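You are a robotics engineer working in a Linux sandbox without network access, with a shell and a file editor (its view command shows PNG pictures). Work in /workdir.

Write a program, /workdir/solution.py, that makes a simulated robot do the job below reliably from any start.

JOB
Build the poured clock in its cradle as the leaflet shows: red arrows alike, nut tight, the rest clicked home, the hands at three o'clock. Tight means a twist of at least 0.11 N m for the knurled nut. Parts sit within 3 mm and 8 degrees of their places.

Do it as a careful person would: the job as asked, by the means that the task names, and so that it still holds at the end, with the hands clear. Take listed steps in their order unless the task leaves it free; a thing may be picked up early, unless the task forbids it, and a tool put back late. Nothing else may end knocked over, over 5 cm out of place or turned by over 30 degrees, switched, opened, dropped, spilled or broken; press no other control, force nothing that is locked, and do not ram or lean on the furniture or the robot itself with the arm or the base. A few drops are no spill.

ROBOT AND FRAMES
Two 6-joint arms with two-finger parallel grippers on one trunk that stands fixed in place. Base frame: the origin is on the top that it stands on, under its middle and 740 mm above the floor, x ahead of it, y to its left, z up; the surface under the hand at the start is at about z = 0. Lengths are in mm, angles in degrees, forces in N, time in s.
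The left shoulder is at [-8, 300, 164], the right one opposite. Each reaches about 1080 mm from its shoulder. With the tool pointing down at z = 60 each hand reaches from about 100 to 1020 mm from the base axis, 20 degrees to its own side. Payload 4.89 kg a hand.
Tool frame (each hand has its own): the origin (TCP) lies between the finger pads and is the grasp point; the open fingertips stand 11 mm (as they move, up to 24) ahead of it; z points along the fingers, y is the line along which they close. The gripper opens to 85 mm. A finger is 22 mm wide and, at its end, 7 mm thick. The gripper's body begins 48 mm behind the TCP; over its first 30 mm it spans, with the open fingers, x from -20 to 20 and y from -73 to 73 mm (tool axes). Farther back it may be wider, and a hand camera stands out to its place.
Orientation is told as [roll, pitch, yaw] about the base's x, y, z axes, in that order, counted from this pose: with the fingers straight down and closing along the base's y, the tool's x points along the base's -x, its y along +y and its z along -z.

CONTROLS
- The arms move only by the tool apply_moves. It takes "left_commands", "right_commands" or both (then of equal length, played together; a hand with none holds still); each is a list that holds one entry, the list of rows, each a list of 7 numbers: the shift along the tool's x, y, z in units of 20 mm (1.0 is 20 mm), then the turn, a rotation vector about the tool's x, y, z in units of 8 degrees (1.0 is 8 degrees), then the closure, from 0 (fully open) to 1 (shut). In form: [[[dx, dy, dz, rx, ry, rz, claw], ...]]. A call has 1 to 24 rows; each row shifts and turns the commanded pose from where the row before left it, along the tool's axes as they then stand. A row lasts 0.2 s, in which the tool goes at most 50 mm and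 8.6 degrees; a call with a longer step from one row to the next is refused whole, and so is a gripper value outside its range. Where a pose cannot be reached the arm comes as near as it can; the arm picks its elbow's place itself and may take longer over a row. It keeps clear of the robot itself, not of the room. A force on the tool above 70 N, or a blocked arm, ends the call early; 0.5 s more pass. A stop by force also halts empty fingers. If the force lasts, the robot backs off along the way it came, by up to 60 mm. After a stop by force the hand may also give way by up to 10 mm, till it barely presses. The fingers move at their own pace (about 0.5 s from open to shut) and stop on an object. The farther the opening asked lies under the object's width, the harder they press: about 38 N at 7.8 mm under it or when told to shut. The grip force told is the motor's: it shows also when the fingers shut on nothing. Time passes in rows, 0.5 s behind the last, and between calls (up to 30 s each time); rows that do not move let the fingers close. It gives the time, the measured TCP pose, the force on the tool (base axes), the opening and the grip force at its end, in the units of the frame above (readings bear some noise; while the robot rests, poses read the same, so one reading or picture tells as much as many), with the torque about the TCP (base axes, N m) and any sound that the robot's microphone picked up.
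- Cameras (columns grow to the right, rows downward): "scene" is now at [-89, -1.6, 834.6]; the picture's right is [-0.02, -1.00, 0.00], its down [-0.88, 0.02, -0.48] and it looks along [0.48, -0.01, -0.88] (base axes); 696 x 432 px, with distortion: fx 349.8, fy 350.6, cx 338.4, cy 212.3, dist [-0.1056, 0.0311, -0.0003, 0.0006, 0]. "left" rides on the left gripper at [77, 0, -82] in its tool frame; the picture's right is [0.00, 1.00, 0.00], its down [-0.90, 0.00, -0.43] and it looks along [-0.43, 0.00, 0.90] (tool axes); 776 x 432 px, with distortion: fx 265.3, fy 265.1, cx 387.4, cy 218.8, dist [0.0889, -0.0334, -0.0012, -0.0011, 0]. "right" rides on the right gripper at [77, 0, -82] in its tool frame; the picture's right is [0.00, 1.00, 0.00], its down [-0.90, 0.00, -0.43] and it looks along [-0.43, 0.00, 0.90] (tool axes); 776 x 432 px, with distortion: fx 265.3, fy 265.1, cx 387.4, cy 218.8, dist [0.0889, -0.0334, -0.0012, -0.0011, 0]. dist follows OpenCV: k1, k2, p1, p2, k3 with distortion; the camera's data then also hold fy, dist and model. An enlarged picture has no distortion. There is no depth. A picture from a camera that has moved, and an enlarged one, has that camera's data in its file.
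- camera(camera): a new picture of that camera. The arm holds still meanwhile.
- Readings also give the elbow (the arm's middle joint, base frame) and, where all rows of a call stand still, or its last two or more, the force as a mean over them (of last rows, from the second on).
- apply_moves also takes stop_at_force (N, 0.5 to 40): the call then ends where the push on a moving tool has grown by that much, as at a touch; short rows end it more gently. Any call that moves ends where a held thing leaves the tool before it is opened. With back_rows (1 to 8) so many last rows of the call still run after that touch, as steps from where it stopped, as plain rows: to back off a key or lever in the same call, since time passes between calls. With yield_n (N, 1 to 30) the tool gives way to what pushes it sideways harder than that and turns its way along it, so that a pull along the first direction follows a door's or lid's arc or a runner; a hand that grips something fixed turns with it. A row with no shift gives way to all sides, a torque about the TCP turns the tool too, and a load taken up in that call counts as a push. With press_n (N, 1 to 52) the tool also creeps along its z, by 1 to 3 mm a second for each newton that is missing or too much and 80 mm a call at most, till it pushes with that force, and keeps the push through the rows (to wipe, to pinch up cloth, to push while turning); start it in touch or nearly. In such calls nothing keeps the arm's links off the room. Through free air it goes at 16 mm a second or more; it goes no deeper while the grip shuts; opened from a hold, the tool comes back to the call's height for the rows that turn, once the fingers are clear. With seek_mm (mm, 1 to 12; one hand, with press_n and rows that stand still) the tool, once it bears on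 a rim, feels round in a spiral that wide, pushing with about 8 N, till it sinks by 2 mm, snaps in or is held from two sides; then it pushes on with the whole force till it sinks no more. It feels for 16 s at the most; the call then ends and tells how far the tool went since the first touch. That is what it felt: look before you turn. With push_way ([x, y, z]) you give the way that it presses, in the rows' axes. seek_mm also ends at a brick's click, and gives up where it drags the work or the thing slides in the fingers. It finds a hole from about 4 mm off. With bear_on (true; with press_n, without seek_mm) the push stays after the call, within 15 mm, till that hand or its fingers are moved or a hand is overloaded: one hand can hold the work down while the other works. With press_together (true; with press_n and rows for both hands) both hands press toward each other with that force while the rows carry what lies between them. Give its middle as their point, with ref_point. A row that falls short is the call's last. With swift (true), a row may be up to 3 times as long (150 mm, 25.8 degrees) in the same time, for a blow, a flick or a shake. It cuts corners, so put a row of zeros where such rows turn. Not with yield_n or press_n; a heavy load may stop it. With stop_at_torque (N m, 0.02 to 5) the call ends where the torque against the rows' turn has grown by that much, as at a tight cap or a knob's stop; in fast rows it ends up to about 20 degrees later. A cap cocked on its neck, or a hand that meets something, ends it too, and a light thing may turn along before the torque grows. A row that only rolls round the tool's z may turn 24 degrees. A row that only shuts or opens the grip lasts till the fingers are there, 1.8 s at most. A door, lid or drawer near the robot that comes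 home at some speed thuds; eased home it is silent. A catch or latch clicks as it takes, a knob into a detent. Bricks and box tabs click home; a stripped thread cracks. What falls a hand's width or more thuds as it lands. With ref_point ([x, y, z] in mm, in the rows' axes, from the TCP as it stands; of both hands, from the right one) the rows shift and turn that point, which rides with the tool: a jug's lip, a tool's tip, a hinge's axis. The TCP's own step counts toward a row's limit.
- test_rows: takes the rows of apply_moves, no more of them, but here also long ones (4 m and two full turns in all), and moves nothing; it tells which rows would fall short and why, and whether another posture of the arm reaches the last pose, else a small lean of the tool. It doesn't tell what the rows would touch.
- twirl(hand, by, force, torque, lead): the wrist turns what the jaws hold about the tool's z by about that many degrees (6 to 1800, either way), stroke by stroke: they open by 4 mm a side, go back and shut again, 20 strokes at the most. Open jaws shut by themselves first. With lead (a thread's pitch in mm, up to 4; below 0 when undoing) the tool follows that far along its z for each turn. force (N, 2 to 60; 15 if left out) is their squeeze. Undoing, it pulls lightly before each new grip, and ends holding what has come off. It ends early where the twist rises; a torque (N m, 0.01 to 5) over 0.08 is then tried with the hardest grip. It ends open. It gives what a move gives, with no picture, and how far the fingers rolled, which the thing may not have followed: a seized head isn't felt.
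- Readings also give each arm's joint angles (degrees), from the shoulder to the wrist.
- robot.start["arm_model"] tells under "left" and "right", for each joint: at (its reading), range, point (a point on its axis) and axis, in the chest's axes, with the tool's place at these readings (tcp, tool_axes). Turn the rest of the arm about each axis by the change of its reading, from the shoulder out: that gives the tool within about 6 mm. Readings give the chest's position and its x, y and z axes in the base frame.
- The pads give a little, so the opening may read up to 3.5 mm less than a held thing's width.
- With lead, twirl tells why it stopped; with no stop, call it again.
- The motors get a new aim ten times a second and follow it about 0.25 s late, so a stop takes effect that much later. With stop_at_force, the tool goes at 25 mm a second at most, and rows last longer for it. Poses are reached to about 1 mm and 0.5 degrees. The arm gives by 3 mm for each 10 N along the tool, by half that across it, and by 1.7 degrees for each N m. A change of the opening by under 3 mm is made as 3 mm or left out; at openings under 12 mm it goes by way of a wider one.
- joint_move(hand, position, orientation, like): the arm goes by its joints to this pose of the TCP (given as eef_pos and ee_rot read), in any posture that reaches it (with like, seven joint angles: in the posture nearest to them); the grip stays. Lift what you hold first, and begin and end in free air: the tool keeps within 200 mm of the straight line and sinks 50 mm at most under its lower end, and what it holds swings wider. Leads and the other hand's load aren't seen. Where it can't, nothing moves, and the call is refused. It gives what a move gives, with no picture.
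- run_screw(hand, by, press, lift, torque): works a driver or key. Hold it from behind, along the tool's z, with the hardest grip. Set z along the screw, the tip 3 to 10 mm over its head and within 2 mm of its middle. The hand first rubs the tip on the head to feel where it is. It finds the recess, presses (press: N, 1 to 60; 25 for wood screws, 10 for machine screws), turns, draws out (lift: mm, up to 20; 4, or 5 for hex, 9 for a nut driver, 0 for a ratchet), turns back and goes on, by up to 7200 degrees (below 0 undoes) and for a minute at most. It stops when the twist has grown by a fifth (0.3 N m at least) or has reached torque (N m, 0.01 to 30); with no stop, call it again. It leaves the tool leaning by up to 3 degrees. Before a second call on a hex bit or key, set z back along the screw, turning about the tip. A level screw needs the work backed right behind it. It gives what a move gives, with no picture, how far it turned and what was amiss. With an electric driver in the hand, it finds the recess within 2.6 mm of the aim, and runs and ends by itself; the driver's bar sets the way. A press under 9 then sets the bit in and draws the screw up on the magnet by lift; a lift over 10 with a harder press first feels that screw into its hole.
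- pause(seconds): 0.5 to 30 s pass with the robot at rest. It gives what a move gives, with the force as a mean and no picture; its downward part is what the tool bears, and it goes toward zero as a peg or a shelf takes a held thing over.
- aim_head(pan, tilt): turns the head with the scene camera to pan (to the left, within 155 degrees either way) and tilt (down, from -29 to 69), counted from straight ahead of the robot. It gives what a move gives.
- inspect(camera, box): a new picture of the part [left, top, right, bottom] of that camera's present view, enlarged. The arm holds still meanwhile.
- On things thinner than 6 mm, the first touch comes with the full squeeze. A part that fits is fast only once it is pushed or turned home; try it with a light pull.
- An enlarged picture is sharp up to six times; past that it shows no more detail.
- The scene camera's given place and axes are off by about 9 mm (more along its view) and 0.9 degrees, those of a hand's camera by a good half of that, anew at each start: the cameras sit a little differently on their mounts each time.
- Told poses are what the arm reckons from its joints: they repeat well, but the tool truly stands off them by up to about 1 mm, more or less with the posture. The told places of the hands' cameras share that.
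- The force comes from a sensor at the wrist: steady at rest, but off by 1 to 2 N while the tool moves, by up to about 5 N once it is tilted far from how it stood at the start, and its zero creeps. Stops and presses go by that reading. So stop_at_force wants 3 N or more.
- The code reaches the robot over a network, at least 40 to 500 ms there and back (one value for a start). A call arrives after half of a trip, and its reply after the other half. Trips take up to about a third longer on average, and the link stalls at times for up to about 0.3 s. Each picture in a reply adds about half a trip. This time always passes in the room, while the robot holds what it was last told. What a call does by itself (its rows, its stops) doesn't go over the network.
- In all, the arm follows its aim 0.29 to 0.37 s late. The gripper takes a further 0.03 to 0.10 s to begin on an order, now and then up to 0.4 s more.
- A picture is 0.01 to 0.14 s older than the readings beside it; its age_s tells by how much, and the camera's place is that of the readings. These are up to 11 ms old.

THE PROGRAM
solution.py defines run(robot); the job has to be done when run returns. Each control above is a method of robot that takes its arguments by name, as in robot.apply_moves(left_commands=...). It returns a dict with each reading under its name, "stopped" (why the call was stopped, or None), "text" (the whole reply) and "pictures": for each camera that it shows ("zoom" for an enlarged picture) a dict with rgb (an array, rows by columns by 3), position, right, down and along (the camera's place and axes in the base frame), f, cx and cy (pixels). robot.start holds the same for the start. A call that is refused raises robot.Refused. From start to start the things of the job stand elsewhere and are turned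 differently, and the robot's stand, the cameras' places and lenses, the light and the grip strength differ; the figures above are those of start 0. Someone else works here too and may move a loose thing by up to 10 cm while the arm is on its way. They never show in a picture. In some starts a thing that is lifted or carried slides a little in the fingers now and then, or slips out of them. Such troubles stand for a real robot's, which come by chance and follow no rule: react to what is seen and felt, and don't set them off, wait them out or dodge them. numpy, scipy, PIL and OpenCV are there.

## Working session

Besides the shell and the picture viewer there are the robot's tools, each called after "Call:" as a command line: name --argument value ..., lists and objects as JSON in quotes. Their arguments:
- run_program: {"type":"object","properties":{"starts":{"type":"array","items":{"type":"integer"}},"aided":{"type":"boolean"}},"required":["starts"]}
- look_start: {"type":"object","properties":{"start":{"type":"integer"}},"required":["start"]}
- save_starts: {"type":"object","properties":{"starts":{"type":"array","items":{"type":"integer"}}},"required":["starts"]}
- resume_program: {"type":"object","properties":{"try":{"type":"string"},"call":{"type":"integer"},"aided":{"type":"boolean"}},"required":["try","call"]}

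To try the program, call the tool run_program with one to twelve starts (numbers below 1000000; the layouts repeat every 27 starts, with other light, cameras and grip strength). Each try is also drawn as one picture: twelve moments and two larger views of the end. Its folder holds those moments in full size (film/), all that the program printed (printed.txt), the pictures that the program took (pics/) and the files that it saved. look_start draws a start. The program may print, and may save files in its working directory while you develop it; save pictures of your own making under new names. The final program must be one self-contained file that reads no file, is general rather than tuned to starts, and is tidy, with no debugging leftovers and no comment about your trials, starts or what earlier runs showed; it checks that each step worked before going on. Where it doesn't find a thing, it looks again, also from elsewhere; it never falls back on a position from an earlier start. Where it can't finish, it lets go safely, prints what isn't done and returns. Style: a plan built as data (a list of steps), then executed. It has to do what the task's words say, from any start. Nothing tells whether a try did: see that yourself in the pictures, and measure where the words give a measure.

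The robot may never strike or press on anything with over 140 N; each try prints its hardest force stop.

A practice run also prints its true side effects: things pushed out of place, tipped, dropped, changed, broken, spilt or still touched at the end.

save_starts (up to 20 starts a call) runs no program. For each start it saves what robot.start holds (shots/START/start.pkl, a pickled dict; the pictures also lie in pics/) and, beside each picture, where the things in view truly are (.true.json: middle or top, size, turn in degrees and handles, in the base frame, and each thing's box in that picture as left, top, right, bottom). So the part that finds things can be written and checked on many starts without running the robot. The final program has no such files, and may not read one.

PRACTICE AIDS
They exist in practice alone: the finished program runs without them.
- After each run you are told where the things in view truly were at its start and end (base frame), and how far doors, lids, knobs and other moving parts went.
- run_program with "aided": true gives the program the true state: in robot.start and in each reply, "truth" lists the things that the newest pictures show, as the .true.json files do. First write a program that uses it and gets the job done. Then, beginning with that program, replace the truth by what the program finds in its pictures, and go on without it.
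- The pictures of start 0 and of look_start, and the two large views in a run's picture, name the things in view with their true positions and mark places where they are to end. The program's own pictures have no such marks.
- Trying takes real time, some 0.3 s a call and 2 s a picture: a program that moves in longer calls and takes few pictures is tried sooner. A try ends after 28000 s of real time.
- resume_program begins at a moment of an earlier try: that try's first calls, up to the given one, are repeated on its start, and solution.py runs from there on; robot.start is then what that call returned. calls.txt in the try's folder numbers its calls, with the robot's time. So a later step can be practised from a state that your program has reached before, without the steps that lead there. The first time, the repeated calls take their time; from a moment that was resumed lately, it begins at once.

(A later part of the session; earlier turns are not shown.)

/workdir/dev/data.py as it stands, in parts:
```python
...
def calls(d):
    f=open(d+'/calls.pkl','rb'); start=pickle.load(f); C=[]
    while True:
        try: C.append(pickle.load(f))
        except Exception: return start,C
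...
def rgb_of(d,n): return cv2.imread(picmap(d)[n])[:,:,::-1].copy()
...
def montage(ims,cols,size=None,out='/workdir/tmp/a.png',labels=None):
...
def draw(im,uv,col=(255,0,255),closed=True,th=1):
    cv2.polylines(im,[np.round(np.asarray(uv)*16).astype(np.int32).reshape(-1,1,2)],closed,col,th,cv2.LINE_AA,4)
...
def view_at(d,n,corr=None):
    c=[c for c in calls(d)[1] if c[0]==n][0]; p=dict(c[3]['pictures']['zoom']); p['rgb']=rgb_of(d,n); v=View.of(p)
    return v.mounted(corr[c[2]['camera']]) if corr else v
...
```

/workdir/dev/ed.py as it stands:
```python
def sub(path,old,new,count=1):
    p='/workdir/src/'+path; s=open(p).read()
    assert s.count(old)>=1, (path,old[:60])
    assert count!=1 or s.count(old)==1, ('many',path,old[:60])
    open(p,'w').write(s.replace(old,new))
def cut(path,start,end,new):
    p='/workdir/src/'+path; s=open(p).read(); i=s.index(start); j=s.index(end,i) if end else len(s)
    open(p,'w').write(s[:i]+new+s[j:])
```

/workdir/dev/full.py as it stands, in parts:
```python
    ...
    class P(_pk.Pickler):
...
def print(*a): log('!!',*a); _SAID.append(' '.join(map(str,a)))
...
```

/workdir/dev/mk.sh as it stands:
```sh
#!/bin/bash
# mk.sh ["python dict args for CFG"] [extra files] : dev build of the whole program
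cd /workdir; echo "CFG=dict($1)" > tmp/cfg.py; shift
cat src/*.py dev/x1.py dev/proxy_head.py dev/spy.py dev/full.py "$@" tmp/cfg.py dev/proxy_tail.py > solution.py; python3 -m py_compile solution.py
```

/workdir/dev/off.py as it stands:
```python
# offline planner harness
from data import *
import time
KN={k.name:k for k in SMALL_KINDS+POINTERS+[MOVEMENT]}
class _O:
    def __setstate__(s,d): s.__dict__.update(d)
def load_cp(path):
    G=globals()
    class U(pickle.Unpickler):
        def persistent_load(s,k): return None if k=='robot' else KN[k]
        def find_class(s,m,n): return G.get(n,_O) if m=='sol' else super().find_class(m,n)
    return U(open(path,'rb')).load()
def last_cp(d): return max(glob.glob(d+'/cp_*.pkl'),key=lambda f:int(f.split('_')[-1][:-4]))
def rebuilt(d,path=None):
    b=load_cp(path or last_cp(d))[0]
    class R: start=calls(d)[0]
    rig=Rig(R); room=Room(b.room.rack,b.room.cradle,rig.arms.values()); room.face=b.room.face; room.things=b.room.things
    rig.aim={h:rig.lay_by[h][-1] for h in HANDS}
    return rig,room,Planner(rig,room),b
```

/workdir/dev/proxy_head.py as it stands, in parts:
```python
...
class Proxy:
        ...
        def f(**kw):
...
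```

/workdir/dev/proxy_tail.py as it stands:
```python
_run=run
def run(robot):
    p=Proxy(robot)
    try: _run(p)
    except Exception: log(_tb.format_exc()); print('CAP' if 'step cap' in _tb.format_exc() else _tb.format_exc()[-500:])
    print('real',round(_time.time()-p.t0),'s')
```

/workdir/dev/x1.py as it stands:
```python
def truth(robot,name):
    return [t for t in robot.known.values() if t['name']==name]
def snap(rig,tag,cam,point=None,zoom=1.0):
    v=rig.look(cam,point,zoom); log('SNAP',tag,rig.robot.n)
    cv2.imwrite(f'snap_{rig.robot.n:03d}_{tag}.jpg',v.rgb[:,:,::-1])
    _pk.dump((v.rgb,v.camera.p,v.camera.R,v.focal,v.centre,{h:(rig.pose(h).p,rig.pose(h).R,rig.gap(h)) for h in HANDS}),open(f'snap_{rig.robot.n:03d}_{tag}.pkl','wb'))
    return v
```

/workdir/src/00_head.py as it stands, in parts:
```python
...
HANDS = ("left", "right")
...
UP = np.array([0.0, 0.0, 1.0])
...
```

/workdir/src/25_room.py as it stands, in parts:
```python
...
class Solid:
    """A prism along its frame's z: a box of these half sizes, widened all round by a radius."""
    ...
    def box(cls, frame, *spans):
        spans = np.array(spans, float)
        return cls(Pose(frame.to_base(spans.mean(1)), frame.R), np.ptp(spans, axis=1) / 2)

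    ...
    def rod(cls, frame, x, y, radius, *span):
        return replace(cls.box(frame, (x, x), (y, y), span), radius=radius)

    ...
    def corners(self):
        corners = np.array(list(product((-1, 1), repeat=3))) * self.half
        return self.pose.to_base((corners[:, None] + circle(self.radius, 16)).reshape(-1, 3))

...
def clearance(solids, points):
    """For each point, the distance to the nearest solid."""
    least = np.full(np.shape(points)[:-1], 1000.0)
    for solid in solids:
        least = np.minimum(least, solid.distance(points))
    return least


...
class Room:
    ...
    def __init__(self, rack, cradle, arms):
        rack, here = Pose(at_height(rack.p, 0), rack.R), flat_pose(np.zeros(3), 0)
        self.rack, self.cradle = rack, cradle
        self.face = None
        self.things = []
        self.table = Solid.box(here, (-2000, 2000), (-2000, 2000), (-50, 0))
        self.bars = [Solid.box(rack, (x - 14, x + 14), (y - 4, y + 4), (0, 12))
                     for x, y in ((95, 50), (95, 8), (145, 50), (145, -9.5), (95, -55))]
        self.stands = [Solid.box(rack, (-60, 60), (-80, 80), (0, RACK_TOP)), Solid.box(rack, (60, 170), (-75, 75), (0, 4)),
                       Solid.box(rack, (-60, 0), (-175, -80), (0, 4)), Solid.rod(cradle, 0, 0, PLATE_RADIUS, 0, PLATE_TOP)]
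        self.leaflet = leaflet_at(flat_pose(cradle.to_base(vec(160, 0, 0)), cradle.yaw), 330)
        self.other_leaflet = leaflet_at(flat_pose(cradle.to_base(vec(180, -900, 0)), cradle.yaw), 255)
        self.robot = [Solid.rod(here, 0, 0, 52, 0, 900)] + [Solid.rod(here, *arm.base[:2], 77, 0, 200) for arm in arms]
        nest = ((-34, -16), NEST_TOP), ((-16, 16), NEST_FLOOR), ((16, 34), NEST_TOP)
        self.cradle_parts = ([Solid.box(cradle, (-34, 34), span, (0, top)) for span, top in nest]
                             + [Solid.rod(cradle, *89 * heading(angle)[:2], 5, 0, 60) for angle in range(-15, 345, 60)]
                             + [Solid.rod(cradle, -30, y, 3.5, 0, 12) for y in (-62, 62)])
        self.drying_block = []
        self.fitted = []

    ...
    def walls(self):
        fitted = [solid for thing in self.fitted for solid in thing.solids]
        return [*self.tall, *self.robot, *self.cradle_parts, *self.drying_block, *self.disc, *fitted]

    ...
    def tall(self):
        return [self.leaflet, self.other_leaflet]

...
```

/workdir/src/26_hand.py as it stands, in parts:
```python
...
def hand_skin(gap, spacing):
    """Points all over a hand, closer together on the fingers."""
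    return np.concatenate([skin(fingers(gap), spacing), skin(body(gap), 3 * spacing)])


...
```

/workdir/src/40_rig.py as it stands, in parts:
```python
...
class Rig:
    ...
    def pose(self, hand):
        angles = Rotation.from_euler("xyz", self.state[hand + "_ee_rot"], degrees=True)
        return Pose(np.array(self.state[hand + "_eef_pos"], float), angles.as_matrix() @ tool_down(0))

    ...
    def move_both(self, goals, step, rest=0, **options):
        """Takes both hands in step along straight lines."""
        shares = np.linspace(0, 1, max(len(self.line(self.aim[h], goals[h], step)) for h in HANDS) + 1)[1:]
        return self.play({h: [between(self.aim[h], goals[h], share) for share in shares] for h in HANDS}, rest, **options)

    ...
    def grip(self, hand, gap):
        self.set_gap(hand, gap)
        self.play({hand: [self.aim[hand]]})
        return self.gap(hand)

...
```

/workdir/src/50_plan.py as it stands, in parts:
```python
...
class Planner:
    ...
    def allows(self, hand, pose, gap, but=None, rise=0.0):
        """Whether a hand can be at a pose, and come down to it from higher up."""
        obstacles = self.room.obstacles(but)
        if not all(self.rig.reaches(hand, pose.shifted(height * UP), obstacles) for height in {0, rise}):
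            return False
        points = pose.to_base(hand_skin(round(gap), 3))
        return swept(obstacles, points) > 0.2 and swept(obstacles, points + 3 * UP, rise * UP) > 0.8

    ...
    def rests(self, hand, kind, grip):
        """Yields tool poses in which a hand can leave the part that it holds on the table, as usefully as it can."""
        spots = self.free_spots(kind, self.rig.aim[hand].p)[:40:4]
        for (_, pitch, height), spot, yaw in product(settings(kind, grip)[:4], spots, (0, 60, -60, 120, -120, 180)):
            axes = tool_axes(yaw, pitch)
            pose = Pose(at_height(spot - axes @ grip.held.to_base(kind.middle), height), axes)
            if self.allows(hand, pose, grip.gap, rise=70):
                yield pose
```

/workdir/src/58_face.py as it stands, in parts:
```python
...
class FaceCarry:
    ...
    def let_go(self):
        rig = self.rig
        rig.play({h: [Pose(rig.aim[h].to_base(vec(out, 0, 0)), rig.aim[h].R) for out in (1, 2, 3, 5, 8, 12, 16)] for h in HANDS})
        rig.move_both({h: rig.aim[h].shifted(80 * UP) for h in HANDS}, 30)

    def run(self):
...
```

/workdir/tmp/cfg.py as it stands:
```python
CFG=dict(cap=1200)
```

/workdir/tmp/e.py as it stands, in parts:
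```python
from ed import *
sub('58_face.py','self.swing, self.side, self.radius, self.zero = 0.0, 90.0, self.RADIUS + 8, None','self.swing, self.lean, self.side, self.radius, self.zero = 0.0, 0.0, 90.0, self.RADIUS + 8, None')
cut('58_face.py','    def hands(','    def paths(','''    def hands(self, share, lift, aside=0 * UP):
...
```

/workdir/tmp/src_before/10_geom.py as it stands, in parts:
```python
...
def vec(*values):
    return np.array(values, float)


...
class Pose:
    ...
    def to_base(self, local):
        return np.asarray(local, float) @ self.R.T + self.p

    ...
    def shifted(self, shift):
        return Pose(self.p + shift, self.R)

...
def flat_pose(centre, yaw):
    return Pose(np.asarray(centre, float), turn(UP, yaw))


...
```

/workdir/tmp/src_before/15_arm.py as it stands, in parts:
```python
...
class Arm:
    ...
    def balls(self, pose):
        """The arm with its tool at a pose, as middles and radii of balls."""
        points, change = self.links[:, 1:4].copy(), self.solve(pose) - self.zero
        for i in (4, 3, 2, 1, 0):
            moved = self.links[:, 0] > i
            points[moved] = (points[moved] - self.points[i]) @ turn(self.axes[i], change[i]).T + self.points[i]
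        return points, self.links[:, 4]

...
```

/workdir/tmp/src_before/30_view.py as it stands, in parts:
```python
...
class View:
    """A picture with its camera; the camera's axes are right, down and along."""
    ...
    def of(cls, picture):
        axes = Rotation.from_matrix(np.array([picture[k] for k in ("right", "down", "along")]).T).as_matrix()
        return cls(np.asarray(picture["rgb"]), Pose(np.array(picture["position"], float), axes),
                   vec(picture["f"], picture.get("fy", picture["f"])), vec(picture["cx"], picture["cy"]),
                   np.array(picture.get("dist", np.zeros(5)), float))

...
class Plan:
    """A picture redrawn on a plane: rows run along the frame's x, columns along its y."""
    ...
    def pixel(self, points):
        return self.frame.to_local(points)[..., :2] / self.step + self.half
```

```bash
cd /workdir; grep -m1 "^225 apply" runs/033_start74/log.txt | cut -c100-600; cat > tmp/z.py <<'E'
from off import *
d='/workdir/runs/033_start74'
rig,room,pl,b=rebuilt(d)
cps=sorted(glob.glob(d+'/cp_*.pkl'),key=lambda f:int(f.split('_')[-1][:-4]))
b=load_cp(cps[1])[0]; print(b.room.cradle.p,b.room.face.p,b.room.leaflet.corners.min(0),b.room.leaflet.corners.max(0))
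for c in calls(d)[1]:
    if c[0] in (224,225):
        rig.state=c[3]; p=rig.pose('left'); P,r=rig.arms['left'].balls(p); i=(P[:,0]+r).argmax()
        print(p.p,P[i],r[i],rig.arms['left'].links[i,0],p.to_base(hand_skin(21,10)).max(0), clearance(b.room.walls,p.to_base(hand_skin(21,10))).min(),(clearance(b.room.walls[:2]+b.room.disc,P)-r).min())
v=view_at(d,[c[0] for c in calls(d)[1] if c[1]=='inspect'][0])
n=[c for c in calls(d)[1] if c[1]=='camera'][0]; p=dict(n[3]['pictures']['scene']); p['rgb']=rgb_of(d,n[0]); v=View.of(p)
pl=Plan(v,flat_pose(vec(350,0,0),0),(500,900),1.5); im=np.clip(pl.rgb*1.2,0,255).astype(np.uint8)
for x in range(-100,900,100): draw(im,pl.pixel(np.array([[x,-900,0],[x,900,0]]))[:,::-1],closed=False)
montage([im[::-1,::-1]],1)
E
dev/py ../tmp/z.py
```

```text
leant on something, up to 54 N|hardest press of base, trunk or arm so far: 53 N|stops so far: 1|stopped in row 5 (left hand): the arm was blocked (hand on something outside); the commanded pose is now the measured one
[259.78  10.32   0.  ] [321.48 252.63  69.42] [ 442.36 -166.17 -117.56] [809.89 272.88 269.33]
[398.8 410.   21.2] [625.76 409.08 152.18] 40.0 5.0 [675.1  475.3  209.59] 42.234756922469046 92.31594830589313
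[417.  408.6  42.1] [644.87 408.26 171.49] 40.0 5.0 [693.95 474.04 228.86] 52.29348798189406 91.6158155987244
```

View /workdir/tmp/a.png

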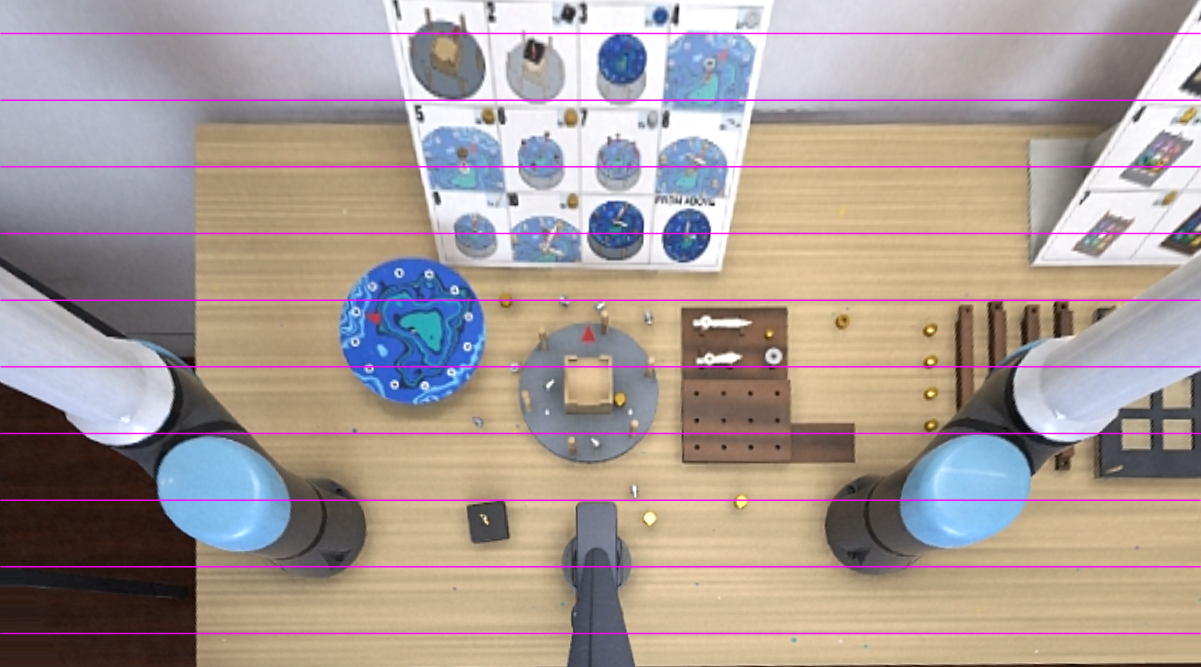

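```bash
cd /workdir; cat > tmp/x.py <<'E'
from ed import *
sub('25_room.py','''        self.robot = [Solid.rod(here''','''        self.back_wall = Solid.box(cradle, (405, 500), (-1500, 1500), (0, 1200))
        self.robot = [Solid.rod(here''')
sub('25_room.py','return [self.leaflet, self.other_leaflet]','return [self.leaflet, self.other_leaflet, self.back_wall]')
sub('50_plan.py','''            if self.allows(hand, pose, grip.gap, rise=70):
                yield pose
''','''            if all(self.allows(hand, pose.shifted(-back * axes[:, 2]), grip.gap, rise=70) for back in (0, 45)):
                yield pose
''')
sub('58_face.py','''        rig.move_both({h: rig.aim[h].shifted(80 * UP) for h in HANDS}, 30)
''','''        rig.move_both({h: rig.aim[h].shifted(80 * UP) for h in HANDS}, 30, rest=2)
        rig.aim = {h: rig.pose(h) for h in HANDS}
''')
E
dev/py ../tmp/x.py
for d in runs/033_start* runs/032_start*; do grep -B7 "did not get hold" $d/log.txt | grep -v -e '^ID' -e inspe -e still_th -e test_ | sed "s/the force on the tool changed.*/TOUCH/; s/{'stop_at_force': 4.0}//; s/hardest press.*//; s/stops so far.*//" | cut -c1-190; done | head -90
```

```text
>> grasp right large marker [70.3 -79.1 8.4] t0 b14 fit0.89 w18.0 gap27 skew0.0 lean12 held[-4.8 0.0 27.7] at[71.4 -79.1 35.2]
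456 apply t=1000.5  R9 p[71.6 -79.8 35.2] r[0.0 11.9 0.4] F[-1.0 0.4 -0.5] g26.5/0 
457 apply t=1001.8  R1 p[71.6 -79.8 35.2] r[0.1 11.9 0.4] F[-1.0 0.6 -0.5] g0.0/29 
458 apply t=1003.1  R1 p[71.6 -79.8 35.1] r[0.1 11.9 0.4] F[-1.0 0.6 -0.5] g26.8/0 
459 apply t=1005.0  R5 p[81.3 -79.5 79.5] r[0.1 11.9 0.3] F[0.2 0.2 -0.7] g26.8/0 
!! click large marker 1 of 4 home: the fingers did not get hold of the large marker
>> grasp right large marker [429.0 -342.3 8.5] t0 b-5 fit0.87 w18.0 gap27 skew0.0 lean0 held[-0.0 -0.0 26.6] at[428.9 -342.3 33.9]
479 apply t=928.8  R9 p[429.5 -342.7 34.3] r[0.1 -0.1 0.0] F[0.1 -0.3 0.0] g26.7/0 
480 apply t=929.8  R1 p[429.5 -342.7 33.2] r[0.1 -0.1 0.0] F[0.3 0.1 0.2] g0.0/28 
481 apply t=930.9  R1 p[429.6 -342.6 34.2] r[0.1 -0.1 0.0] F[0.1 0.1 0.1] g26.7/0 
482 apply t=932.6  R5 p[428.7 -342.3 78.8] r[0.1 -0.1 0.0] F[-0.3 -0.3 -0.3] g26.7/0 
!! click large marker 2 of 4 home: the fingers did not get hold of the large marker
>> grasp left large marker [100.0 121.9 8.6] t1 b0 fit0.88 w18.0 gap27 skew0.0 lean0 held[0.0 -0.0 26.6] at[100.0 121.9 33.9]
421 apply t=1031.2  L9 p[100.0 122.0 33.3] r[0.0 0.1 0.3] F[0.4 -1.0 1.4] g27.0/0 
422 apply t=1032.8  L1 p[99.9 122.1 33.3] r[0.0 0.1 -0.2] F[0.3 -1.0 1.5] g0.0/28 
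423 apply t=1034.4  L1 p[100.0 122.1 33.3] r[0.0 0.1 -0.2] F[0.3 -1.0 1.5] g27.0/0 
424 apply t=1036.5  L5 p[99.6 121.9 79.0] r[-0.1 0.1 -0.2] F[1.0 -1.1 -0.5] g27.0/0 
!! click large marker 1 of 4 home: the fingers did not get hold of the large marker
>> grasp left large marker [251.7 93.8 17.5] t0 b0 fit0.79 w18.0 gap27 skew0.0 lean0 held[0.0 0.0 24.2] at[251.7 93.8 40.5]
219 apply t=330.1  L9 p[251.6 93.6 40.5] r[0.0 -0.1 0.0] F[0.3 -0.3 0.2] g26.9/0 
220 apply t=331.3  L1 p[251.5 93.7 40.4] r[0.0 0.2 0.0] F[0.1 -0.4 0.4] g0.0/27 
221 apply t=332.5  L1 p[251.4 93.7 40.4] r[0.0 0.2 0.0] F[0.2 -0.4 0.4] g26.9/0 
222 apply t=334.3  L5 p[251.4 93.8 85.7] r[0.0 0.2 0.0] F[-0.4 -0.9 0.1] g26.9/0 
!! move aside what the face would cover: the fingers did not get hold of the large marker
```

```bash
cd /workdir
dev/mk.sh "cap=1200"; cp solution.py tmp/sol_035.py
```

```text
(no output)
```

Call:
run_program --starts '[81,83,84,85,87,88,89,94,99,102,106,107]'

```text
start 81: the program ran to its end; ended at 2058 s after 1114 calls; force stops 0; side effects: none; picture: runs/035_start81/film.png
truly, at the start (base frame, mm): clock movement middle [157.0, 144.0, 28.0], turned -74.0 degrees; poured clock face middle [344.0, 283.0, 65.0], turned -11.0 degrees; dial washer middle [360.0, -265.0, 14.0], turned -90.0 degrees; knurled nut middle [352.0, -312.0, 4.0], turned -61.0 degrees; large hour marker middle [408.0, -332.0, 8.0], turned -133.0 degrees; large hour marker middle [106.0, 6.0, 8.0], turned 92.0 degrees; large hour marker middle [109.0, -186.0, 8.0], turned -10.0 degrees; large hour marker middle [306.0, -119.0, 8.0], turned 106.0 degrees; small hour marker middle [52.0, -119.0, 7.0], turned -35.0 degrees; small hour marker middle [297.0, -48.0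, 16.0], turned -110.0 degrees; small hour marker middle [158.0, -154.0, 7.0], turned -91.0 degrees; small hour marker middle [191.0, -95.0, 7.0], turned 126.0 degrees; small hour marker middle [362.0, -397.0, 7.0], turned 146.0 degrees; small hour marker middle [461.0, -187.0, 7.0], turned -142.0 degrees; small hour marker middle [457.0, -31.0, 7.0], turned 172.0 degrees; small hour marker middle [306.0, -367.0, 7.0], turned 0.0 degrees
truly, at the end (base frame, mm): poured clock face middle [310.0, 9.0, 64.0], turned -92.0 degrees; dial washer middle [310.0, 9.0, 70.0], turned -92.0 degrees; knurled nut middle [310.0, 9.0, 76.0], turned -56.0 degrees; large hour marker middle [313.0, 89.0, 70.0], turned -142.0 degrees; large hour marker middle [307.0, -71.0, 70.0], turned 129.0 degrees; large hour marker middle [390.0, 6.0, 70.0], turned -3.0 degrees; large hour marker middle [230.0, 12.0, 70.0], turned 13.0 degrees; small hour marker middle [347.0, -62.0, 70.0], turned -89.0 degrees; small hour marker middle [353.0, 77.0, 70.0], turned -44.0 degrees; small hour marker middle [267.0, -59.0, 70.0], turned -91.0 degrees; small hour marker middle [378.0, -34.0, 70.0], turned -88.0 degrees; small hour marker middle [239.0, -28.0, 70.0], turned -88.0 degrees; small hour marker middle [243.0, 52.0, 70.0], turned -106.0 degrees; small hour marker middle [273.0, 80.0, 70.0], turned -80.0 degrees; small hour marker middle [381.0, 46.0, 70.0], turned -96.0 degrees; short hour hand middle [310.0, -7.0, 85.0], turned -92.0 degrees
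a part slipped out of the fingers | DONE
real 2518 s

start 83: the program ran to its end; ended at 1376 s after 873 calls; force stops 0; side effects: none; picture: runs/035_start83/film.png
truly, at the start (base frame, mm): clock movement middle [249.0, 197.0, 28.0], turned -91.0 degrees; poured clock face middle [316.0, 359.0, 65.0], turned -62.0 degrees; dial washer middle [408.0, -221.0, 13.0], turned -86.0 degrees; knurled nut middle [123.0, -130.0, 4.0], turned -92.0 degrees; large hour marker middle [483.0, -3.0, 8.0], turned 167.0 degrees; large hour marker middle [147.0, -193.0, 8.0], turned -165.0 degrees; large hour marker middle [90.0, -77.0, 8.0], turned 69.0 degrees; large hour marker middle [258.0, -370.0, 8.0], turned -163.0 degrees; small hour marker middle [408.0, 97.0, 16.0], turned -2.0 degrees; small hour marker middle [200.0, -5.0, 7.0], turned -78.0 degrees; small hour marker middle [161.0, 46.0, 7.0], turned 57.0 degrees; small hour marker middle [404.0, -29.0, 15.0], turned -161.0 degrees; small hour marker middle [302.0, 44.0, 16.0], turned 164.0 degrees; small hour marker middle [218.0, -317.0, 7.0], turned -113.0 degrees; small hour marker middle [155.0, -16.0, 7.0], turned 59.0 degrees; small hour marker middle [468.0, 178.0, 7.0], turned -157.0 degrees
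truly, at the end (base frame, mm): poured clock face middle [360.0, 59.0, 65.0], turned -89.0 degrees; dial washer middle [423.0, -10.0, 11.0], turned -137.0 degrees; knurled nut middle [123.0, -130.0, 4.0], turned -92.0 degrees; large hour marker middle [483.0, -3.0, 8.0], turned 167.0 degrees; large hour marker middle [147.0, -193.0, 8.0], turned -165.0 degrees; large hour marker middle [90.0, -77.0, 8.0], turned 69.0 degrees; large hour marker middle [258.0, -370.0, 8.0], turned -163.0 degrees; small hour marker middle [185.0, 123.0, 7.0], turned 30.0 degrees; small hour marker middle [200.0, -5.0, 7.0], turned -78.0 degrees; small hour marker middle [161.0, 46.0, 7.0], turned 57.0 degrees; small hour marker middle [200.0, -80.0, 6.0], turned -180.0 degrees; small hour marker middle [160.0, 180.0, 6.0], turned 150.0 degrees; small hour marker middle [218.0, -317.0, 7.0], turned -113.0 degrees; small hour marker middle [155.0, -16.0, 7.0], turned 59.0 degrees; small hour marker middle [468.0, 178.0, 7.0], turned -157.0 degrees; short hour hand middle [417.0, -137.0, 15.0], turned -89.0 degrees
a part slipped out of the fingers
CAP
real 1985 s

start 84: the program ran to its end; ended at 2140 s after 1130 calls; force stops 0; side effects: none; picture: runs/035_start84/film.png
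truly, at the start (base frame, mm): clock movement middle [129.0, -44.0, 28.0], turned 164.0 degrees; poured clock face middle [384.0, 320.0, 65.0], turned -68.0 degrees; dial washer middle [360.0, -212.0, 14.0], turned -86.0 degrees; knurled nut middle [316.0, -298.0, 4.0], turned 13.0 degrees; large hour marker middle [391.0, 174.0, 8.0], turned -101.0 degrees; large hour marker middle [447.0, 9.0, 8.0], turned 122.0 degrees; large hour marker middle [248.0, 226.0, 8.0], turned 138.0 degrees; large hour marker middle [173.0, 159.0, 8.0], turned 120.0 degrees; small hour marker middle [10.0, -208.0, 7.0], turned -20.0 degrees; small hour marker middle [12.0, -84.0, 7.0], turned 148.0 degrees; small hour marker middle [214.0, -52.0, 7.0], turned 155.0 degrees; small hour marker middle [418.0, -340.0, 7.0], turned 82.0 degrees; small hour marker middle [526.0, -203.0, 7.0], turned -87.0 degrees; small hour marker middle [390.0, 211.0, 7.0], turned 40.0 degrees; short hour hand middle [365.0, -134.0, 15.0], turned -86.0 degrees; long minute hand middle [402.0, -163.0, 15.0], turned 178.0 degrees
truly, at the end (base frame, mm): poured clock face middle [310.0, 60.0, 64.0], turned -90.0 degrees; dial washer middle [310.0, 60.0, 70.0], turned -87.0 degrees; knurled nut middle [310.0, 61.0, 76.0], turned 15.0 degrees; large hour marker middle [310.0, 140.0, 70.0], turned -126.0 degrees; large hour marker middle [390.0, 60.0, 70.0], turned 116.0 degrees; large hour marker middle [230.0, 61.0, 70.0], turned 133.0 degrees; large hour marker middle [310.0, -20.0, 70.0], turned 133.0 degrees; small hour marker middle [270.0, 130.0, 70.0], turned 71.0 degrees; small hour marker middle [380.0, 100.0, 70.0], turned 79.0 degrees; small hour marker middle [241.0, 101.0, 70.0], turned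 -79.0 degrees; small hour marker middle [270.0, -9.0, 70.0], turned -100.0 degrees; small hour marker middle [241.0, 21.0, 70.0], turned 167.0 degrees; small hour marker middle [350.0, -9.0, 70.0], turned -80.0 degrees; small hour marker middle [379.0, 20.0, 70.0], turned -88.0 degrees; small hour marker middle [350.0, 129.0, 70.0], turned 89.0 degrees; short hour hand middle [310.0, 45.0, 85.0], turned -90.0 degrees
the fingers did not get hold of the small mar | DONE
real 2513 s

start 85: the program ran to its end; ended at 2681 s after 1334 calls; force stops 0; side effects: none; picture: runs/035_start85/film.png
truly, at the start (base frame, mm): clock movement middle [82.0, 80.0, 28.0], turned 33.0 degrees; poured clock face middle [345.0, 291.0, 65.0], turned -64.0 degrees; dial washer middle [408.0, -221.0, 12.0], turned -93.0 degrees; knurled nut middle [461.0, -285.0, 4.0], turned 50.0 degrees; large hour marker middle [344.0, 124.0, 17.0], turned -63.0 degrees; large hour marker middle [216.0, -267.0, 8.0], turned -130.0 degrees; large hour marker middle [291.0, -279.0, 12.0], turned 176.0 degrees; large hour marker middle [565.0, -225.0, 8.0], turned 6.0 degrees; small hour marker middle [510.0, -5.0, 7.0], turned 102.0 degrees; small hour marker middle [294.0, 192.0, 7.0], turned -38.0 degrees; small hour marker middle [252.0, -34.0, 7.0], turned -24.0 degrees; small hour marker middle [243.0, 166.0, 7.0], turned 119.0 degrees; small hour marker middle [338.0, 197.0, 7.0], turned -132.0 degrees; small hour marker middle [386.0, -56.0, 7.0], turned 93.0 degrees; small hour marker middle [475.0, -23.0, 7.0], turned 129.0 degrees; small hour marker middle [476.0, -44.0, 7.0], turned 109.0 degrees
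truly, at the end (base frame, mm): poured clock face middle [361.0, 60.0, 64.0], turned -91.0 degrees; dial washer middle [361.0, 59.0, 70.0], turned 80.0 degrees; knurled nut middle [361.0, 60.0, 76.0], turned 56.0 degrees; large hour marker middle [281.0, 61.0, 70.0], turned -5.0 degrees; large hour marker middle [359.0, -20.0, 70.0], turned -127.0 degrees; large hour marker middle [362.0, 140.0, 70.0], turned 178.0 degrees; large hour marker middle [441.0, 58.0, 70.0], turned -22.0 degrees; small hour marker middle [400.0, -10.0, 70.0], turned -85.0 degrees; small hour marker middle [322.0, 129.0, 70.0], turned 71.0 degrees; small hour marker middle [291.0, 21.0, 70.0], turned -110.0 degrees; small hour marker middle [402.0, 128.0, 70.0], turned 90.0 degrees; small hour marker middle [292.0, 101.0, 70.0], turned 111.0 degrees; small hour marker middle [429.0, 18.0, 70.0], turned -78.0 degrees; small hour marker middle [431.0, 98.0, 70.0], turned -135.0 degrees; small hour marker middle [320.0, -9.0, 70.0], turned -130.0 degrees; short hour hand middle [360.0, 44.0, 85.0], turned -91.0 degrees
the fingers did not get hold of the washer | DONE
real 3029 s

start 87: the program ran to its end; ended at 2627 s after 1269 calls; force stops 0; side effects: none; picture: runs/035_start87/film.png
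truly, at the start (base frame, mm): clock movement middle [150.0, 291.0, 28.0], turned 39.0 degrees; poured clock face middle [360.0, 304.0, 65.0], turned -34.0 degrees; dial washer middle [359.0, -200.0, 10.0], turned -90.0 degrees; knurled nut middle [410.0, -312.0, 4.0], turned 135.0 degrees; large hour marker middle [30.0, -118.0, 8.0], turned -92.0 degrees; large hour marker middle [168.0, 108.0, 8.0], turned 71.0 degrees; large hour marker middle [240.0, -56.0, 8.0], turned 145.0 degrees; small hour marker middle [159.0, -30.0, 7.0], turned 20.0 degrees; small hour marker middle [141.0, 195.0, 7.0], turned -141.0 degrees; small hour marker middle [400.0, -43.0, 7.0], turned 134.0 degrees; small hour marker middle [-3.0, -191.0, 7.0], turned -79.0 degrees; small hour marker middle [275.0, -329.0, 6.0], turned 79.0 degrees; small hour marker middle [440.0, -53.0, 7.0], turned 11.0 degrees; small hour marker middle [216.0, -30.0, 7.0], turned 16.0 degrees; small hour marker middle [530.0, -171.0, 7.0], turned 48.0 degrees; short hour hand middle [360.0, -130.0, 15.0], turned -90.0 degrees
truly, at the end (base frame, mm): poured clock face middle [310.0, 61.0, 64.0], turned -90.0 degrees; dial washer middle [310.0, 60.0, 70.0], turned 26.0 degrees; knurled nut middle [310.0, 60.0, 76.0], turned 139.0 degrees; large hour marker middle [310.0, 141.0, 70.0], turned -98.0 degrees; large hour marker middle [310.0, -19.0, 70.0], turned 58.0 degrees; large hour marker middle [390.0, 61.0, 70.0], turned -18.0 degrees; large hour marker middle [230.0, 60.0, 70.0], turned 14.0 degrees; small hour marker middle [380.0, 21.0, 70.0], turned -88.0 degrees; small hour marker middle [270.0, -9.0, 70.0], turned -97.0 degrees; small hour marker middle [270.0, 130.0, 70.0], turned 70.0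 degrees; small hour marker middle [350.0, 130.0, 70.0], turned 137.0 degrees; small hour marker middle [379.0, 101.0, 70.0], turned -79.0 degrees; small hour marker middle [350.0, -9.0, 70.0], turned -89.0 degrees; small hour marker middle [241.0, 20.0, 70.0], turned -62.0 degrees; small hour marker middle [241.0, 100.0, 70.0], turned 103.0 degrees; short hour hand middle [310.0, 44.0, 85.0], turned -90.0 degrees
DONE
real 2911 s

start 88: the program ran to its end; ended at 2664 s after 1335 calls; force stops 0; side effects: none; picture: runs/035_start88/film.png
truly, at the start (base frame, mm): clock movement middle [127.0, 189.0, 28.0], turned -58.0 degrees; poured clock face middle [408.0, 224.0, 65.0], turned -63.0 degrees; dial washer middle [426.0, -266.0, 12.0], turned -98.0 degrees; knurled nut middle [85.0, -190.0, 4.0], turned 141.0 degrees; large hour marker middle [425.0, -21.0, 17.0], turned 158.0 degrees; large hour marker middle [366.0, -325.0, 8.0], turned 119.0 degrees; large hour marker middle [123.0, -68.0, 8.0], turned -138.0 degrees; small hour marker middle [409.0, 126.0, 7.0], turned 125.0 degrees; small hour marker middle [179.0, -261.0, 7.0], turned -34.0 degrees; small hour marker middle [515.0, -225.0, 7.0], turned -79.0 degrees; small hour marker middle [503.0, 13.0, 7.0], turned 28.0 degrees; small hour marker middle [189.0, 31.0, 7.0], turned 27.0 degrees; small hour marker middle [132.0, -6.0, 7.0], turned -127.0 degrees; small hour marker middle [322.0, -350.0, 7.0], turned 72.0 degrees; small hour marker middle [176.0, -225.0, 7.0], turned -45.0 degrees; short hour hand middle [410.0, -180.0, 15.0], turned -90.0 degrees
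truly, at the end (base frame, mm): poured clock face middle [360.0, 11.0, 64.0], turned -91.0 degrees; dial washer middle [360.0, 11.0, 70.0], turned -64.0 degrees; knurled nut middle [360.0, 11.0, 76.0], turned 148.0 degrees; large hour marker middle [358.0, -69.0, 70.0], turned -165.0 degrees; large hour marker middle [280.0, 13.0, 70.0], turned 139.0 degrees; large hour marker middle [362.0, 91.0, 70.0], turned 113.0 degrees; large hour marker middle [440.0, 9.0, 70.0], turned -142.0 degrees; small hour marker middle [322.0, 81.0, 70.0], turned 110.0 degrees; small hour marker middle [292.0, 53.0, 70.0], turned -108.0 degrees; small hour marker middle [318.0, -57.0, 70.0], turned 156.0 degrees; small hour marker middle [402.0, 79.0, 70.0], turned 90.0 degrees; small hour marker middle [430.0, 49.0, 70.0], turned 95.0 degrees; small hour marker middle [398.0, -59.0, 70.0], turned -80.0 degrees; small hour marker middle [428.0, -31.0, 70.0], turned -101.0 degrees; small hour marker middle [290.0, -27.0, 70.0], turned -104.0 degrees; short hour hand middle [359.0, -5.0, 85.0], turned -91.0 degrees
the small marker is no longer where it was | DONE
real 3112 s

start 89: the program ran to its end; ended at 2475 s after 1264 calls; force stops 0; side effects: none; picture: runs/035_start89/film.png
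truly, at the start (base frame, mm): clock movement middle [202.0, 54.0, 28.0], turned 106.0 degrees; poured clock face middle [380.0, 298.0, 65.0], turned -31.0 degrees; dial washer middle [428.0, -167.0, 12.0], turned -92.0 degrees; knurled nut middle [410.0, -228.0, 4.0], turned -39.0 degrees; large hour marker middle [474.0, 10.0, 8.0], turned -73.0 degrees; large hour marker middle [161.0, -120.0, 8.0], turned 51.0 degrees; large hour marker middle [360.0, -243.0, 8.0], turned 141.0 degrees; large hour marker middle [467.0, -175.0, 12.0], turned -110.0 degrees; small hour marker middle [537.0, -251.0, 7.0], turned -162.0 degrees; small hour marker middle [147.0, -310.0, 7.0], turned 60.0 degrees; small hour marker middle [475.0, 176.0, 7.0], turned -40.0 degrees; small hour marker middle [352.0, -358.0, 7.0], turned -90.0 degrees; short hour hand middle [406.0, -85.0, 15.0], turned -84.0 degrees; long minute hand middle [460.0, -90.0, 15.0], turned 180.0 degrees; leaflet middle [641.0, 84.0, 133.0], turned -90.0 degrees; drying block middle [380.0, 298.0, 30.0], turned -81.0 degrees
truly, at the end (base frame, mm): poured clock face middle [361.0, 110.0, 64.0], turned -89.0 degrees; dial washer middle [360.0, 110.0, 70.0], turned -60.0 degrees; knurled nut middle [361.0, 109.0, 76.0], turned -42.0 degrees; large hour marker middle [361.0, 30.0, 70.0], turned -67.0 degrees; large hour marker middle [360.0, 190.0, 70.0], turned 52.0 degrees; large hour marker middle [281.0, 109.0, 70.0], turned 16.0 degrees; large hour marker middle [441.0, 110.0, 70.0], turned -112.0 degrees; small hour marker middle [401.0, 41.0, 70.0], turned -101.0 degrees; small hour marker middle [430.0, 70.0, 70.0], turned -100.0 degrees; small hour marker middle [292.0, 69.0, 70.0], turned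 -110.0 degrees; small hour marker middle [291.0, 149.0, 70.0], turned 70.0 degrees; small hour marker middle [400.0, 179.0, 70.0], turned 90.0 degrees; small hour marker middle [430.0, 150.0, 70.0], turned -82.0 degrees; small hour marker middle [320.0, 179.0, 70.0], turned 110.0 degrees; small hour marker middle [321.0, 40.0, 70.0], turned -90.0 degrees; short hour hand middle [361.0, 93.0, 85.0], turned -90.0 degrees
the fingers did not get hold of the large mar | a part slipped out of the fingers | the cap does not go into its seat | DONE
real 2779 s

start 94: the program ran to its end; ended at 2881 s after 1305 calls; force stops 0; side effects: none; picture: runs/035_start94/film.png
truly, at the start (base frame, mm): clock movement middle [86.0, 214.0, 28.0], turned 143.0 degrees; poured clock face middle [379.0, 421.0, 65.0], turned -60.0 degrees; dial washer middle [382.0, -163.0, 10.0], turned -88.0 degrees; knurled nut middle [78.0, -33.0, 4.0], turned 102.0 degrees; large hour marker middle [201.0, -377.0, 8.0], turned 88.0 degrees; large hour marker middle [248.0, 111.0, 17.0], turned -70.0 degrees; large hour marker middle [118.0, 60.0, 8.0], turned -106.0 degrees; large hour marker middle [216.0, 14.0, 8.0], turned 142.0 degrees; small hour marker middle [229.0, 234.0, 7.0], turned 36.0 degrees; small hour marker middle [332.0, -237.0, 7.0], turned 2.0 degrees; small hour marker middle [464.0, -22.0, 7.0], turned -129.0 degrees; small hour marker middle [333.0, 160.0, 16.0], turned -134.0 degrees; small hour marker middle [162.0, -76.0, 7.0], turned -146.0 degrees; small hour marker middle [451.0, -157.0, 7.0], turned 168.0 degrees; small hour marker middle [469.0, -287.0, 7.0], turned -111.0 degrees; small hour marker middle [314.0, -272.0, 7.0],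 turned -105.0 degrees
truly, at the end (base frame, mm): poured clock face middle [309.0, 109.0, 64.0], turned -91.0 degrees; dial washer middle [309.0, 109.0, 70.0], turned -87.0 degrees; knurled nut middle [310.0, 109.0, 76.0], turned -160.0 degrees; large hour marker middle [229.0, 110.0, 70.0], turned 141.0 degrees; large hour marker middle [310.0, 189.0, 70.0], turned -50.0 degrees; large hour marker middle [308.0, 29.0, 70.0], turned -80.0 degrees; large hour marker middle [389.0, 108.0, 70.0], turned 115.0 degrees; small hour marker middle [379.0, 148.0, 70.0], turned -91.0 degrees; small hour marker middle [268.0, 40.0, 70.0], turned -85.0 degrees; small hour marker middle [464.0, -22.0, 7.0], turned -129.0 degrees; small hour marker middle [350.0, 178.0, 70.0], turned 114.0 degrees; small hour marker middle [239.0, 70.0, 70.0], turned -95.0 degrees; small hour marker middle [451.0, -157.0, 7.0], turned 168.0 degrees; small hour marker middle [348.0, 39.0, 70.0], turned -91.0 degrees; small hour marker middle [378.0, 68.0, 70.0], turned -101.0 degrees; short hour hand middle [362.0, -97.0, 15.0], turned -85.0 degrees
the large marker is no longer where it was | the fingers did not get hold of the small mar | the fingers did not get hold of the small mar | the fingers did not get hold of the small mar
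CAP
real 3777 s

start 99: the program ran to its end; ended at 2738 s after 1181 calls; force stops 0; side effects: none; picture: runs/035_start99/film.png
truly, at the start (base frame, mm): clock movement middle [223.0, 411.0, 28.0], turned -52.0 degrees; poured clock face middle [441.0, 388.0, 65.0], turned -13.0 degrees; dial washer middle [424.0, -163.0, 12.0], turned -84.0 degrees; knurled nut middle [200.0, -197.0, 4.0], turned 88.0 degrees; large hour marker middle [220.0, -394.0, 8.0], turned -24.0 degrees; large hour marker middle [496.0, -168.0, 8.0], turned -105.0 degrees; large hour marker middle [441.0, -299.0, 8.0], turned 128.0 degrees; large hour marker middle [247.0, 6.0, 8.0], turned 53.0 degrees; small hour marker middle [492.0, 156.0, 7.0], turned -145.0 degrees; small hour marker middle [314.0, 99.0, 16.0], turned 15.0 degrees; small hour marker middle [206.0, -101.0, 7.0], turned 12.0 degrees; small hour marker middle [297.0, 59.0, 16.0], turned -156.0 degrees; small hour marker middle [357.0, 34.0, 16.0], turned 60.0 degrees; small hour marker middle [461.0, -231.0, 7.0], turned -57.0 degrees; small hour marker middle [468.0, 79.0, 6.0], turned -24.0 degrees; small hour marker middle [401.0, 139.0, 16.0], turned -113.0 degrees
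truly, at the end (base frame, mm): poured clock face middle [361.0, 110.0, 64.0], turned -90.0 degrees; dial washer middle [361.0, 110.0, 70.0], turned -117.0 degrees; knurled nut middle [361.0, 110.0, 76.0], turned 74.0 degrees; large hour marker middle [281.0, 110.0, 70.0], turned -54.0 degrees; large hour marker middle [441.0, 110.0, 70.0], turned -108.0 degrees; large hour marker middle [361.0, 190.0, 70.0], turned 122.0 degrees; large hour marker middle [361.0, 30.0, 70.0], turned 45.0 degrees; small hour marker middle [401.0, 180.0, 70.0], turned 83.0 degrees; small hour marker middle [321.0, 179.0, 70.0], turned 100.0 degrees; small hour marker middle [430.0, 70.0, 70.0], turned -80.0 degrees; small hour marker middle [291.0, 150.0, 70.0], turned 110.0 degrees; small hour marker middle [321.0, 41.0, 70.0], turned -77.0 degrees; small hour marker middle [401.0, 41.0, 70.0], turned -92.0 degrees; small hour marker middle [430.0, 150.0, 70.0], turned 152.0 degrees; small hour marker middle [292.0, 70.0, 70.0], turned -99.0 degrees; short hour hand middle [361.0, 94.0, 85.0], turned -90.0 degrees
the fingers did not get hold of the small mar | DONE
real 3040 s

start 102: the program ran to its end; ended at 2806 s after 1436 calls; force stops 0; side effects: none; picture: runs/035_start102/film.png
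truly, at the start (base frame, mm): clock movement middle [51.0, 136.0, 28.0], turned 85.0 degrees; poured clock face middle [328.0, 351.0, 65.0], turned -14.0 degrees; dial washer middle [370.0, -215.0, 14.0], turned -94.0 degrees; knurled nut middle [82.0, -183.0, 4.0], turned -155.0 degrees; large hour marker middle [357.0, 5.0, 17.0], turned 176.0 degrees; large hour marker middle [424.0, 1.0, 8.0], turned 16.0 degrees; large hour marker middle [197.0, 225.0, 8.0], turned -167.0 degrees; large hour marker middle [252.0, 83.0, 17.0], turned -126.0 degrees; small hour marker middle [355.0, 178.0, 7.0], turned 166.0 degrees; small hour marker middle [488.0, -193.0, 7.0], turned 129.0 degrees; small hour marker middle [490.0, -257.0, 7.0], turned -118.0 degrees; small hour marker middle [184.0, 11.0, 7.0], turned -82.0 degrees; small hour marker middle [325.0, 115.0, 16.0], turned 59.0 degrees; small hour marker middle [260.0, -329.0, 11.0], turned -21.0 degrees; small hour marker middle [173.0, -330.0, 7.0], turned -31.0 degrees; short hour hand middle [358.0, -135.0, 15.0], turned -83.0 degrees
truly, at the end (base frame, mm): poured clock face middle [311.0, 61.0, 64.0], turned -90.0 degrees; dial washer middle [311.0, 61.0, 70.0], turned -96.0 degrees; knurled nut middle [311.0, 61.0, 76.0], turned 166.0 degrees; large hour marker middle [391.0, 61.0, 70.0], turned 170.0 degrees; large hour marker middle [311.0, -19.0, 70.0], turned 25.0 degrees; large hour marker middle [310.0, 141.0, 70.0], turned -169.0 degrees; large hour marker middle [231.0, 60.0, 70.0], turned -126.0 degrees; small hour marker middle [350.0, 130.0, 70.0], turned 110.0 degrees; small hour marker middle [380.0, 101.0, 70.0], turned -113.0 degrees; small hour marker middle [241.0, 100.0, 70.0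], turned -110.0 degrees; small hour marker middle [351.0, -8.0, 70.0], turned -87.0 degrees; small hour marker middle [242.0, 20.0, 70.0], turned -65.0 degrees; small hour marker middle [380.0, 21.0, 70.0], turned -110.0 degrees; small hour marker middle [271.0, -9.0, 70.0], turned -100.0 degrees; small hour marker middle [270.0, 130.0, 70.0], turned 31.0 degrees; short hour hand middle [310.0, 45.0, 85.0], turned -91.0 degrees
DONE
real 3049 s

start 106: the program ran to its end; ended at 2140 s after 1122 calls; force stops 0; side effects: none; picture: runs/035_start106/film.png
truly, at the start (base frame, mm): clock movement middle [320.0, 224.0, 28.0], turned 89.0 degrees; poured clock face middle [316.0, 336.0, 65.0], turned -24.0 degrees; dial washer middle [370.0, -212.0, 14.0], turned -81.0 degrees; knurled nut middle [362.0, -350.0, 4.0], turned 69.0 degrees; large hour marker middle [113.0, -87.0, 8.0], turned -73.0 degrees; large hour marker middle [236.0, -393.0, 8.0], turned 154.0 degrees; large hour marker middle [108.0, -17.0, 8.0], turned 42.0 degrees; large hour marker middle [411.0, -40.0, 8.0], turned 155.0 degrees; small hour marker middle [480.0, 39.0, 7.0], turned 159.0 degrees; small hour marker middle [127.0, -181.0, 7.0], turned 119.0 degrees; small hour marker middle [431.0, -214.0, 11.0], turned -144.0 degrees; small hour marker middle [207.0, 180.0, 7.0], turned 87.0 degrees; small hour marker middle [424.0, -287.0, 7.0], turned -88.0 degrees; small hour marker middle [256.0, 26.0, 16.0], turned 154.0 degrees; small hour marker middle [251.0, -267.0, 11.0], turned -58.0 degrees; small hour marker middle [109.0, 64.0, 7.0], turned 92.0 degrees
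truly, at the end (base frame, mm): clock movement middle [310.0, 61.0, 72.0], turned 90.0 degrees; poured clock face middle [311.0, 60.0, 64.0], turned -92.0 degrees; dial washer middle [311.0, 60.0, 70.0], turned -72.0 degrees; knurled nut middle [310.0, 61.0, 76.0], turned 66.0 degrees; large hour marker middle [314.0, 140.0, 70.0], turned -69.0 degrees; large hour marker middle [308.0, -20.0, 70.0], turned 132.0 degrees; large hour marker middle [391.0, 57.0, 70.0], turned -121.0 degrees; large hour marker middle [231.0, 63.0, 70.0], turned 154.0 degrees; small hour marker middle [274.0, 131.0, 70.0], turned -168.0 degrees; small hour marker middle [268.0, -7.0, 70.0], turned -90.0 degrees; small hour marker middle [348.0, -10.0, 70.0], turned -86.0 degrees; small hour marker middle [353.0, 128.0, 70.0], turned 91.0 degrees; small hour marker middle [379.0, 18.0, 70.0], turned -83.0 degrees; small hour marker middle [240.0, 23.0, 70.0], turned -70.0 degrees; small hour marker middle [243.0, 103.0, 70.0], turned -80.0 degrees; small hour marker middle [382.0, 98.0, 70.0], turned 92.0 degrees
DONE
real 2556 s

start 107: the program ran to its end; ended at 4050 s after 2230 calls; force stops 0; side effects: none; picture: runs/035_start107/film.png
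truly, at the start (base frame, mm): clock movement middle [365.0, 306.0, 28.0], turned -9.0 degrees; poured clock face middle [380.0, 410.0, 65.0], turned -36.0 degrees; dial washer middle [407.0, -171.0, 13.0], turned -93.0 degrees; knurled nut middle [413.0, -259.0, 4.0], turned -164.0 degrees; large hour marker middle [281.0, 222.0, 8.0], turned -155.0 degrees; large hour marker middle [153.0, -235.0, 8.0], turned -165.0 degrees; large hour marker middle [238.0, 87.0, 8.0], turned -119.0 degrees; large hour marker middle [339.0, 158.0, 17.0], turned 145.0 degrees; small hour marker middle [403.0, 151.0, 16.0], turned 41.0 degrees; small hour marker middle [558.0, -166.0, 7.0], turned -179.0 degrees; small hour marker middle [400.0, -220.0, 7.0], turned 38.0 degrees; small hour marker middle [366.0, -255.0, 7.0], turned -175.0 degrees; small hour marker middle [451.0, -158.0, 11.0], turned 16.0 degrees; small hour marker middle [249.0, -339.0, 7.0], turned 85.0 degrees; small hour marker middle [526.0, 135.0, 7.0], turned 38.0 degrees; short hour hand middle [415.0, -97.0, 15.0], turned -87.0 degrees
truly, at the end (base frame, mm): clock movement middle [361.0, 110.0, 72.0], turned 180.0 degrees; poured clock face middle [361.0, 110.0, 64.0], turned -92.0 degrees; dial washer middle [361.0, 110.0, 70.0], turned 54.0 degrees; knurled nut middle [361.0, 110.0, 76.0], turned -171.0 degrees; large hour marker middle [281.0, 113.0, 70.0], turned -119.0 degrees; large hour marker middle [441.0, 107.0, 70.0], turned -160.0 degrees; large hour marker middle [364.0, 190.0, 70.0], turned -114.0 degrees; large hour marker middle [358.0, 30.0, 70.0], turned 56.0 degrees; small hour marker middle [403.0, 178.0, 70.0], turned 79.0 degrees; small hour marker middle [318.0, 42.0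, 70.0], turned 169.0 degrees; small hour marker middle [429.0, 68.0, 70.0], turned 110.0 degrees; small hour marker middle [290.0, 73.0, 70.0], turned -79.0 degrees; small hour marker middle [398.0, 39.0, 70.0], turned -100.0 degrees; small hour marker middle [293.0, 152.0, 70.0], turned 80.0 degrees; small hour marker middle [431.0, 148.0, 70.0], turned 100.0 degrees; small hour marker middle [323.0, 181.0, 70.0], turned 59.0 degrees
the fingers did not get hold of the small mar | the fingers did not get hold of the small mar | a part slipped out of the fingers | DONE
real 4425 s
```

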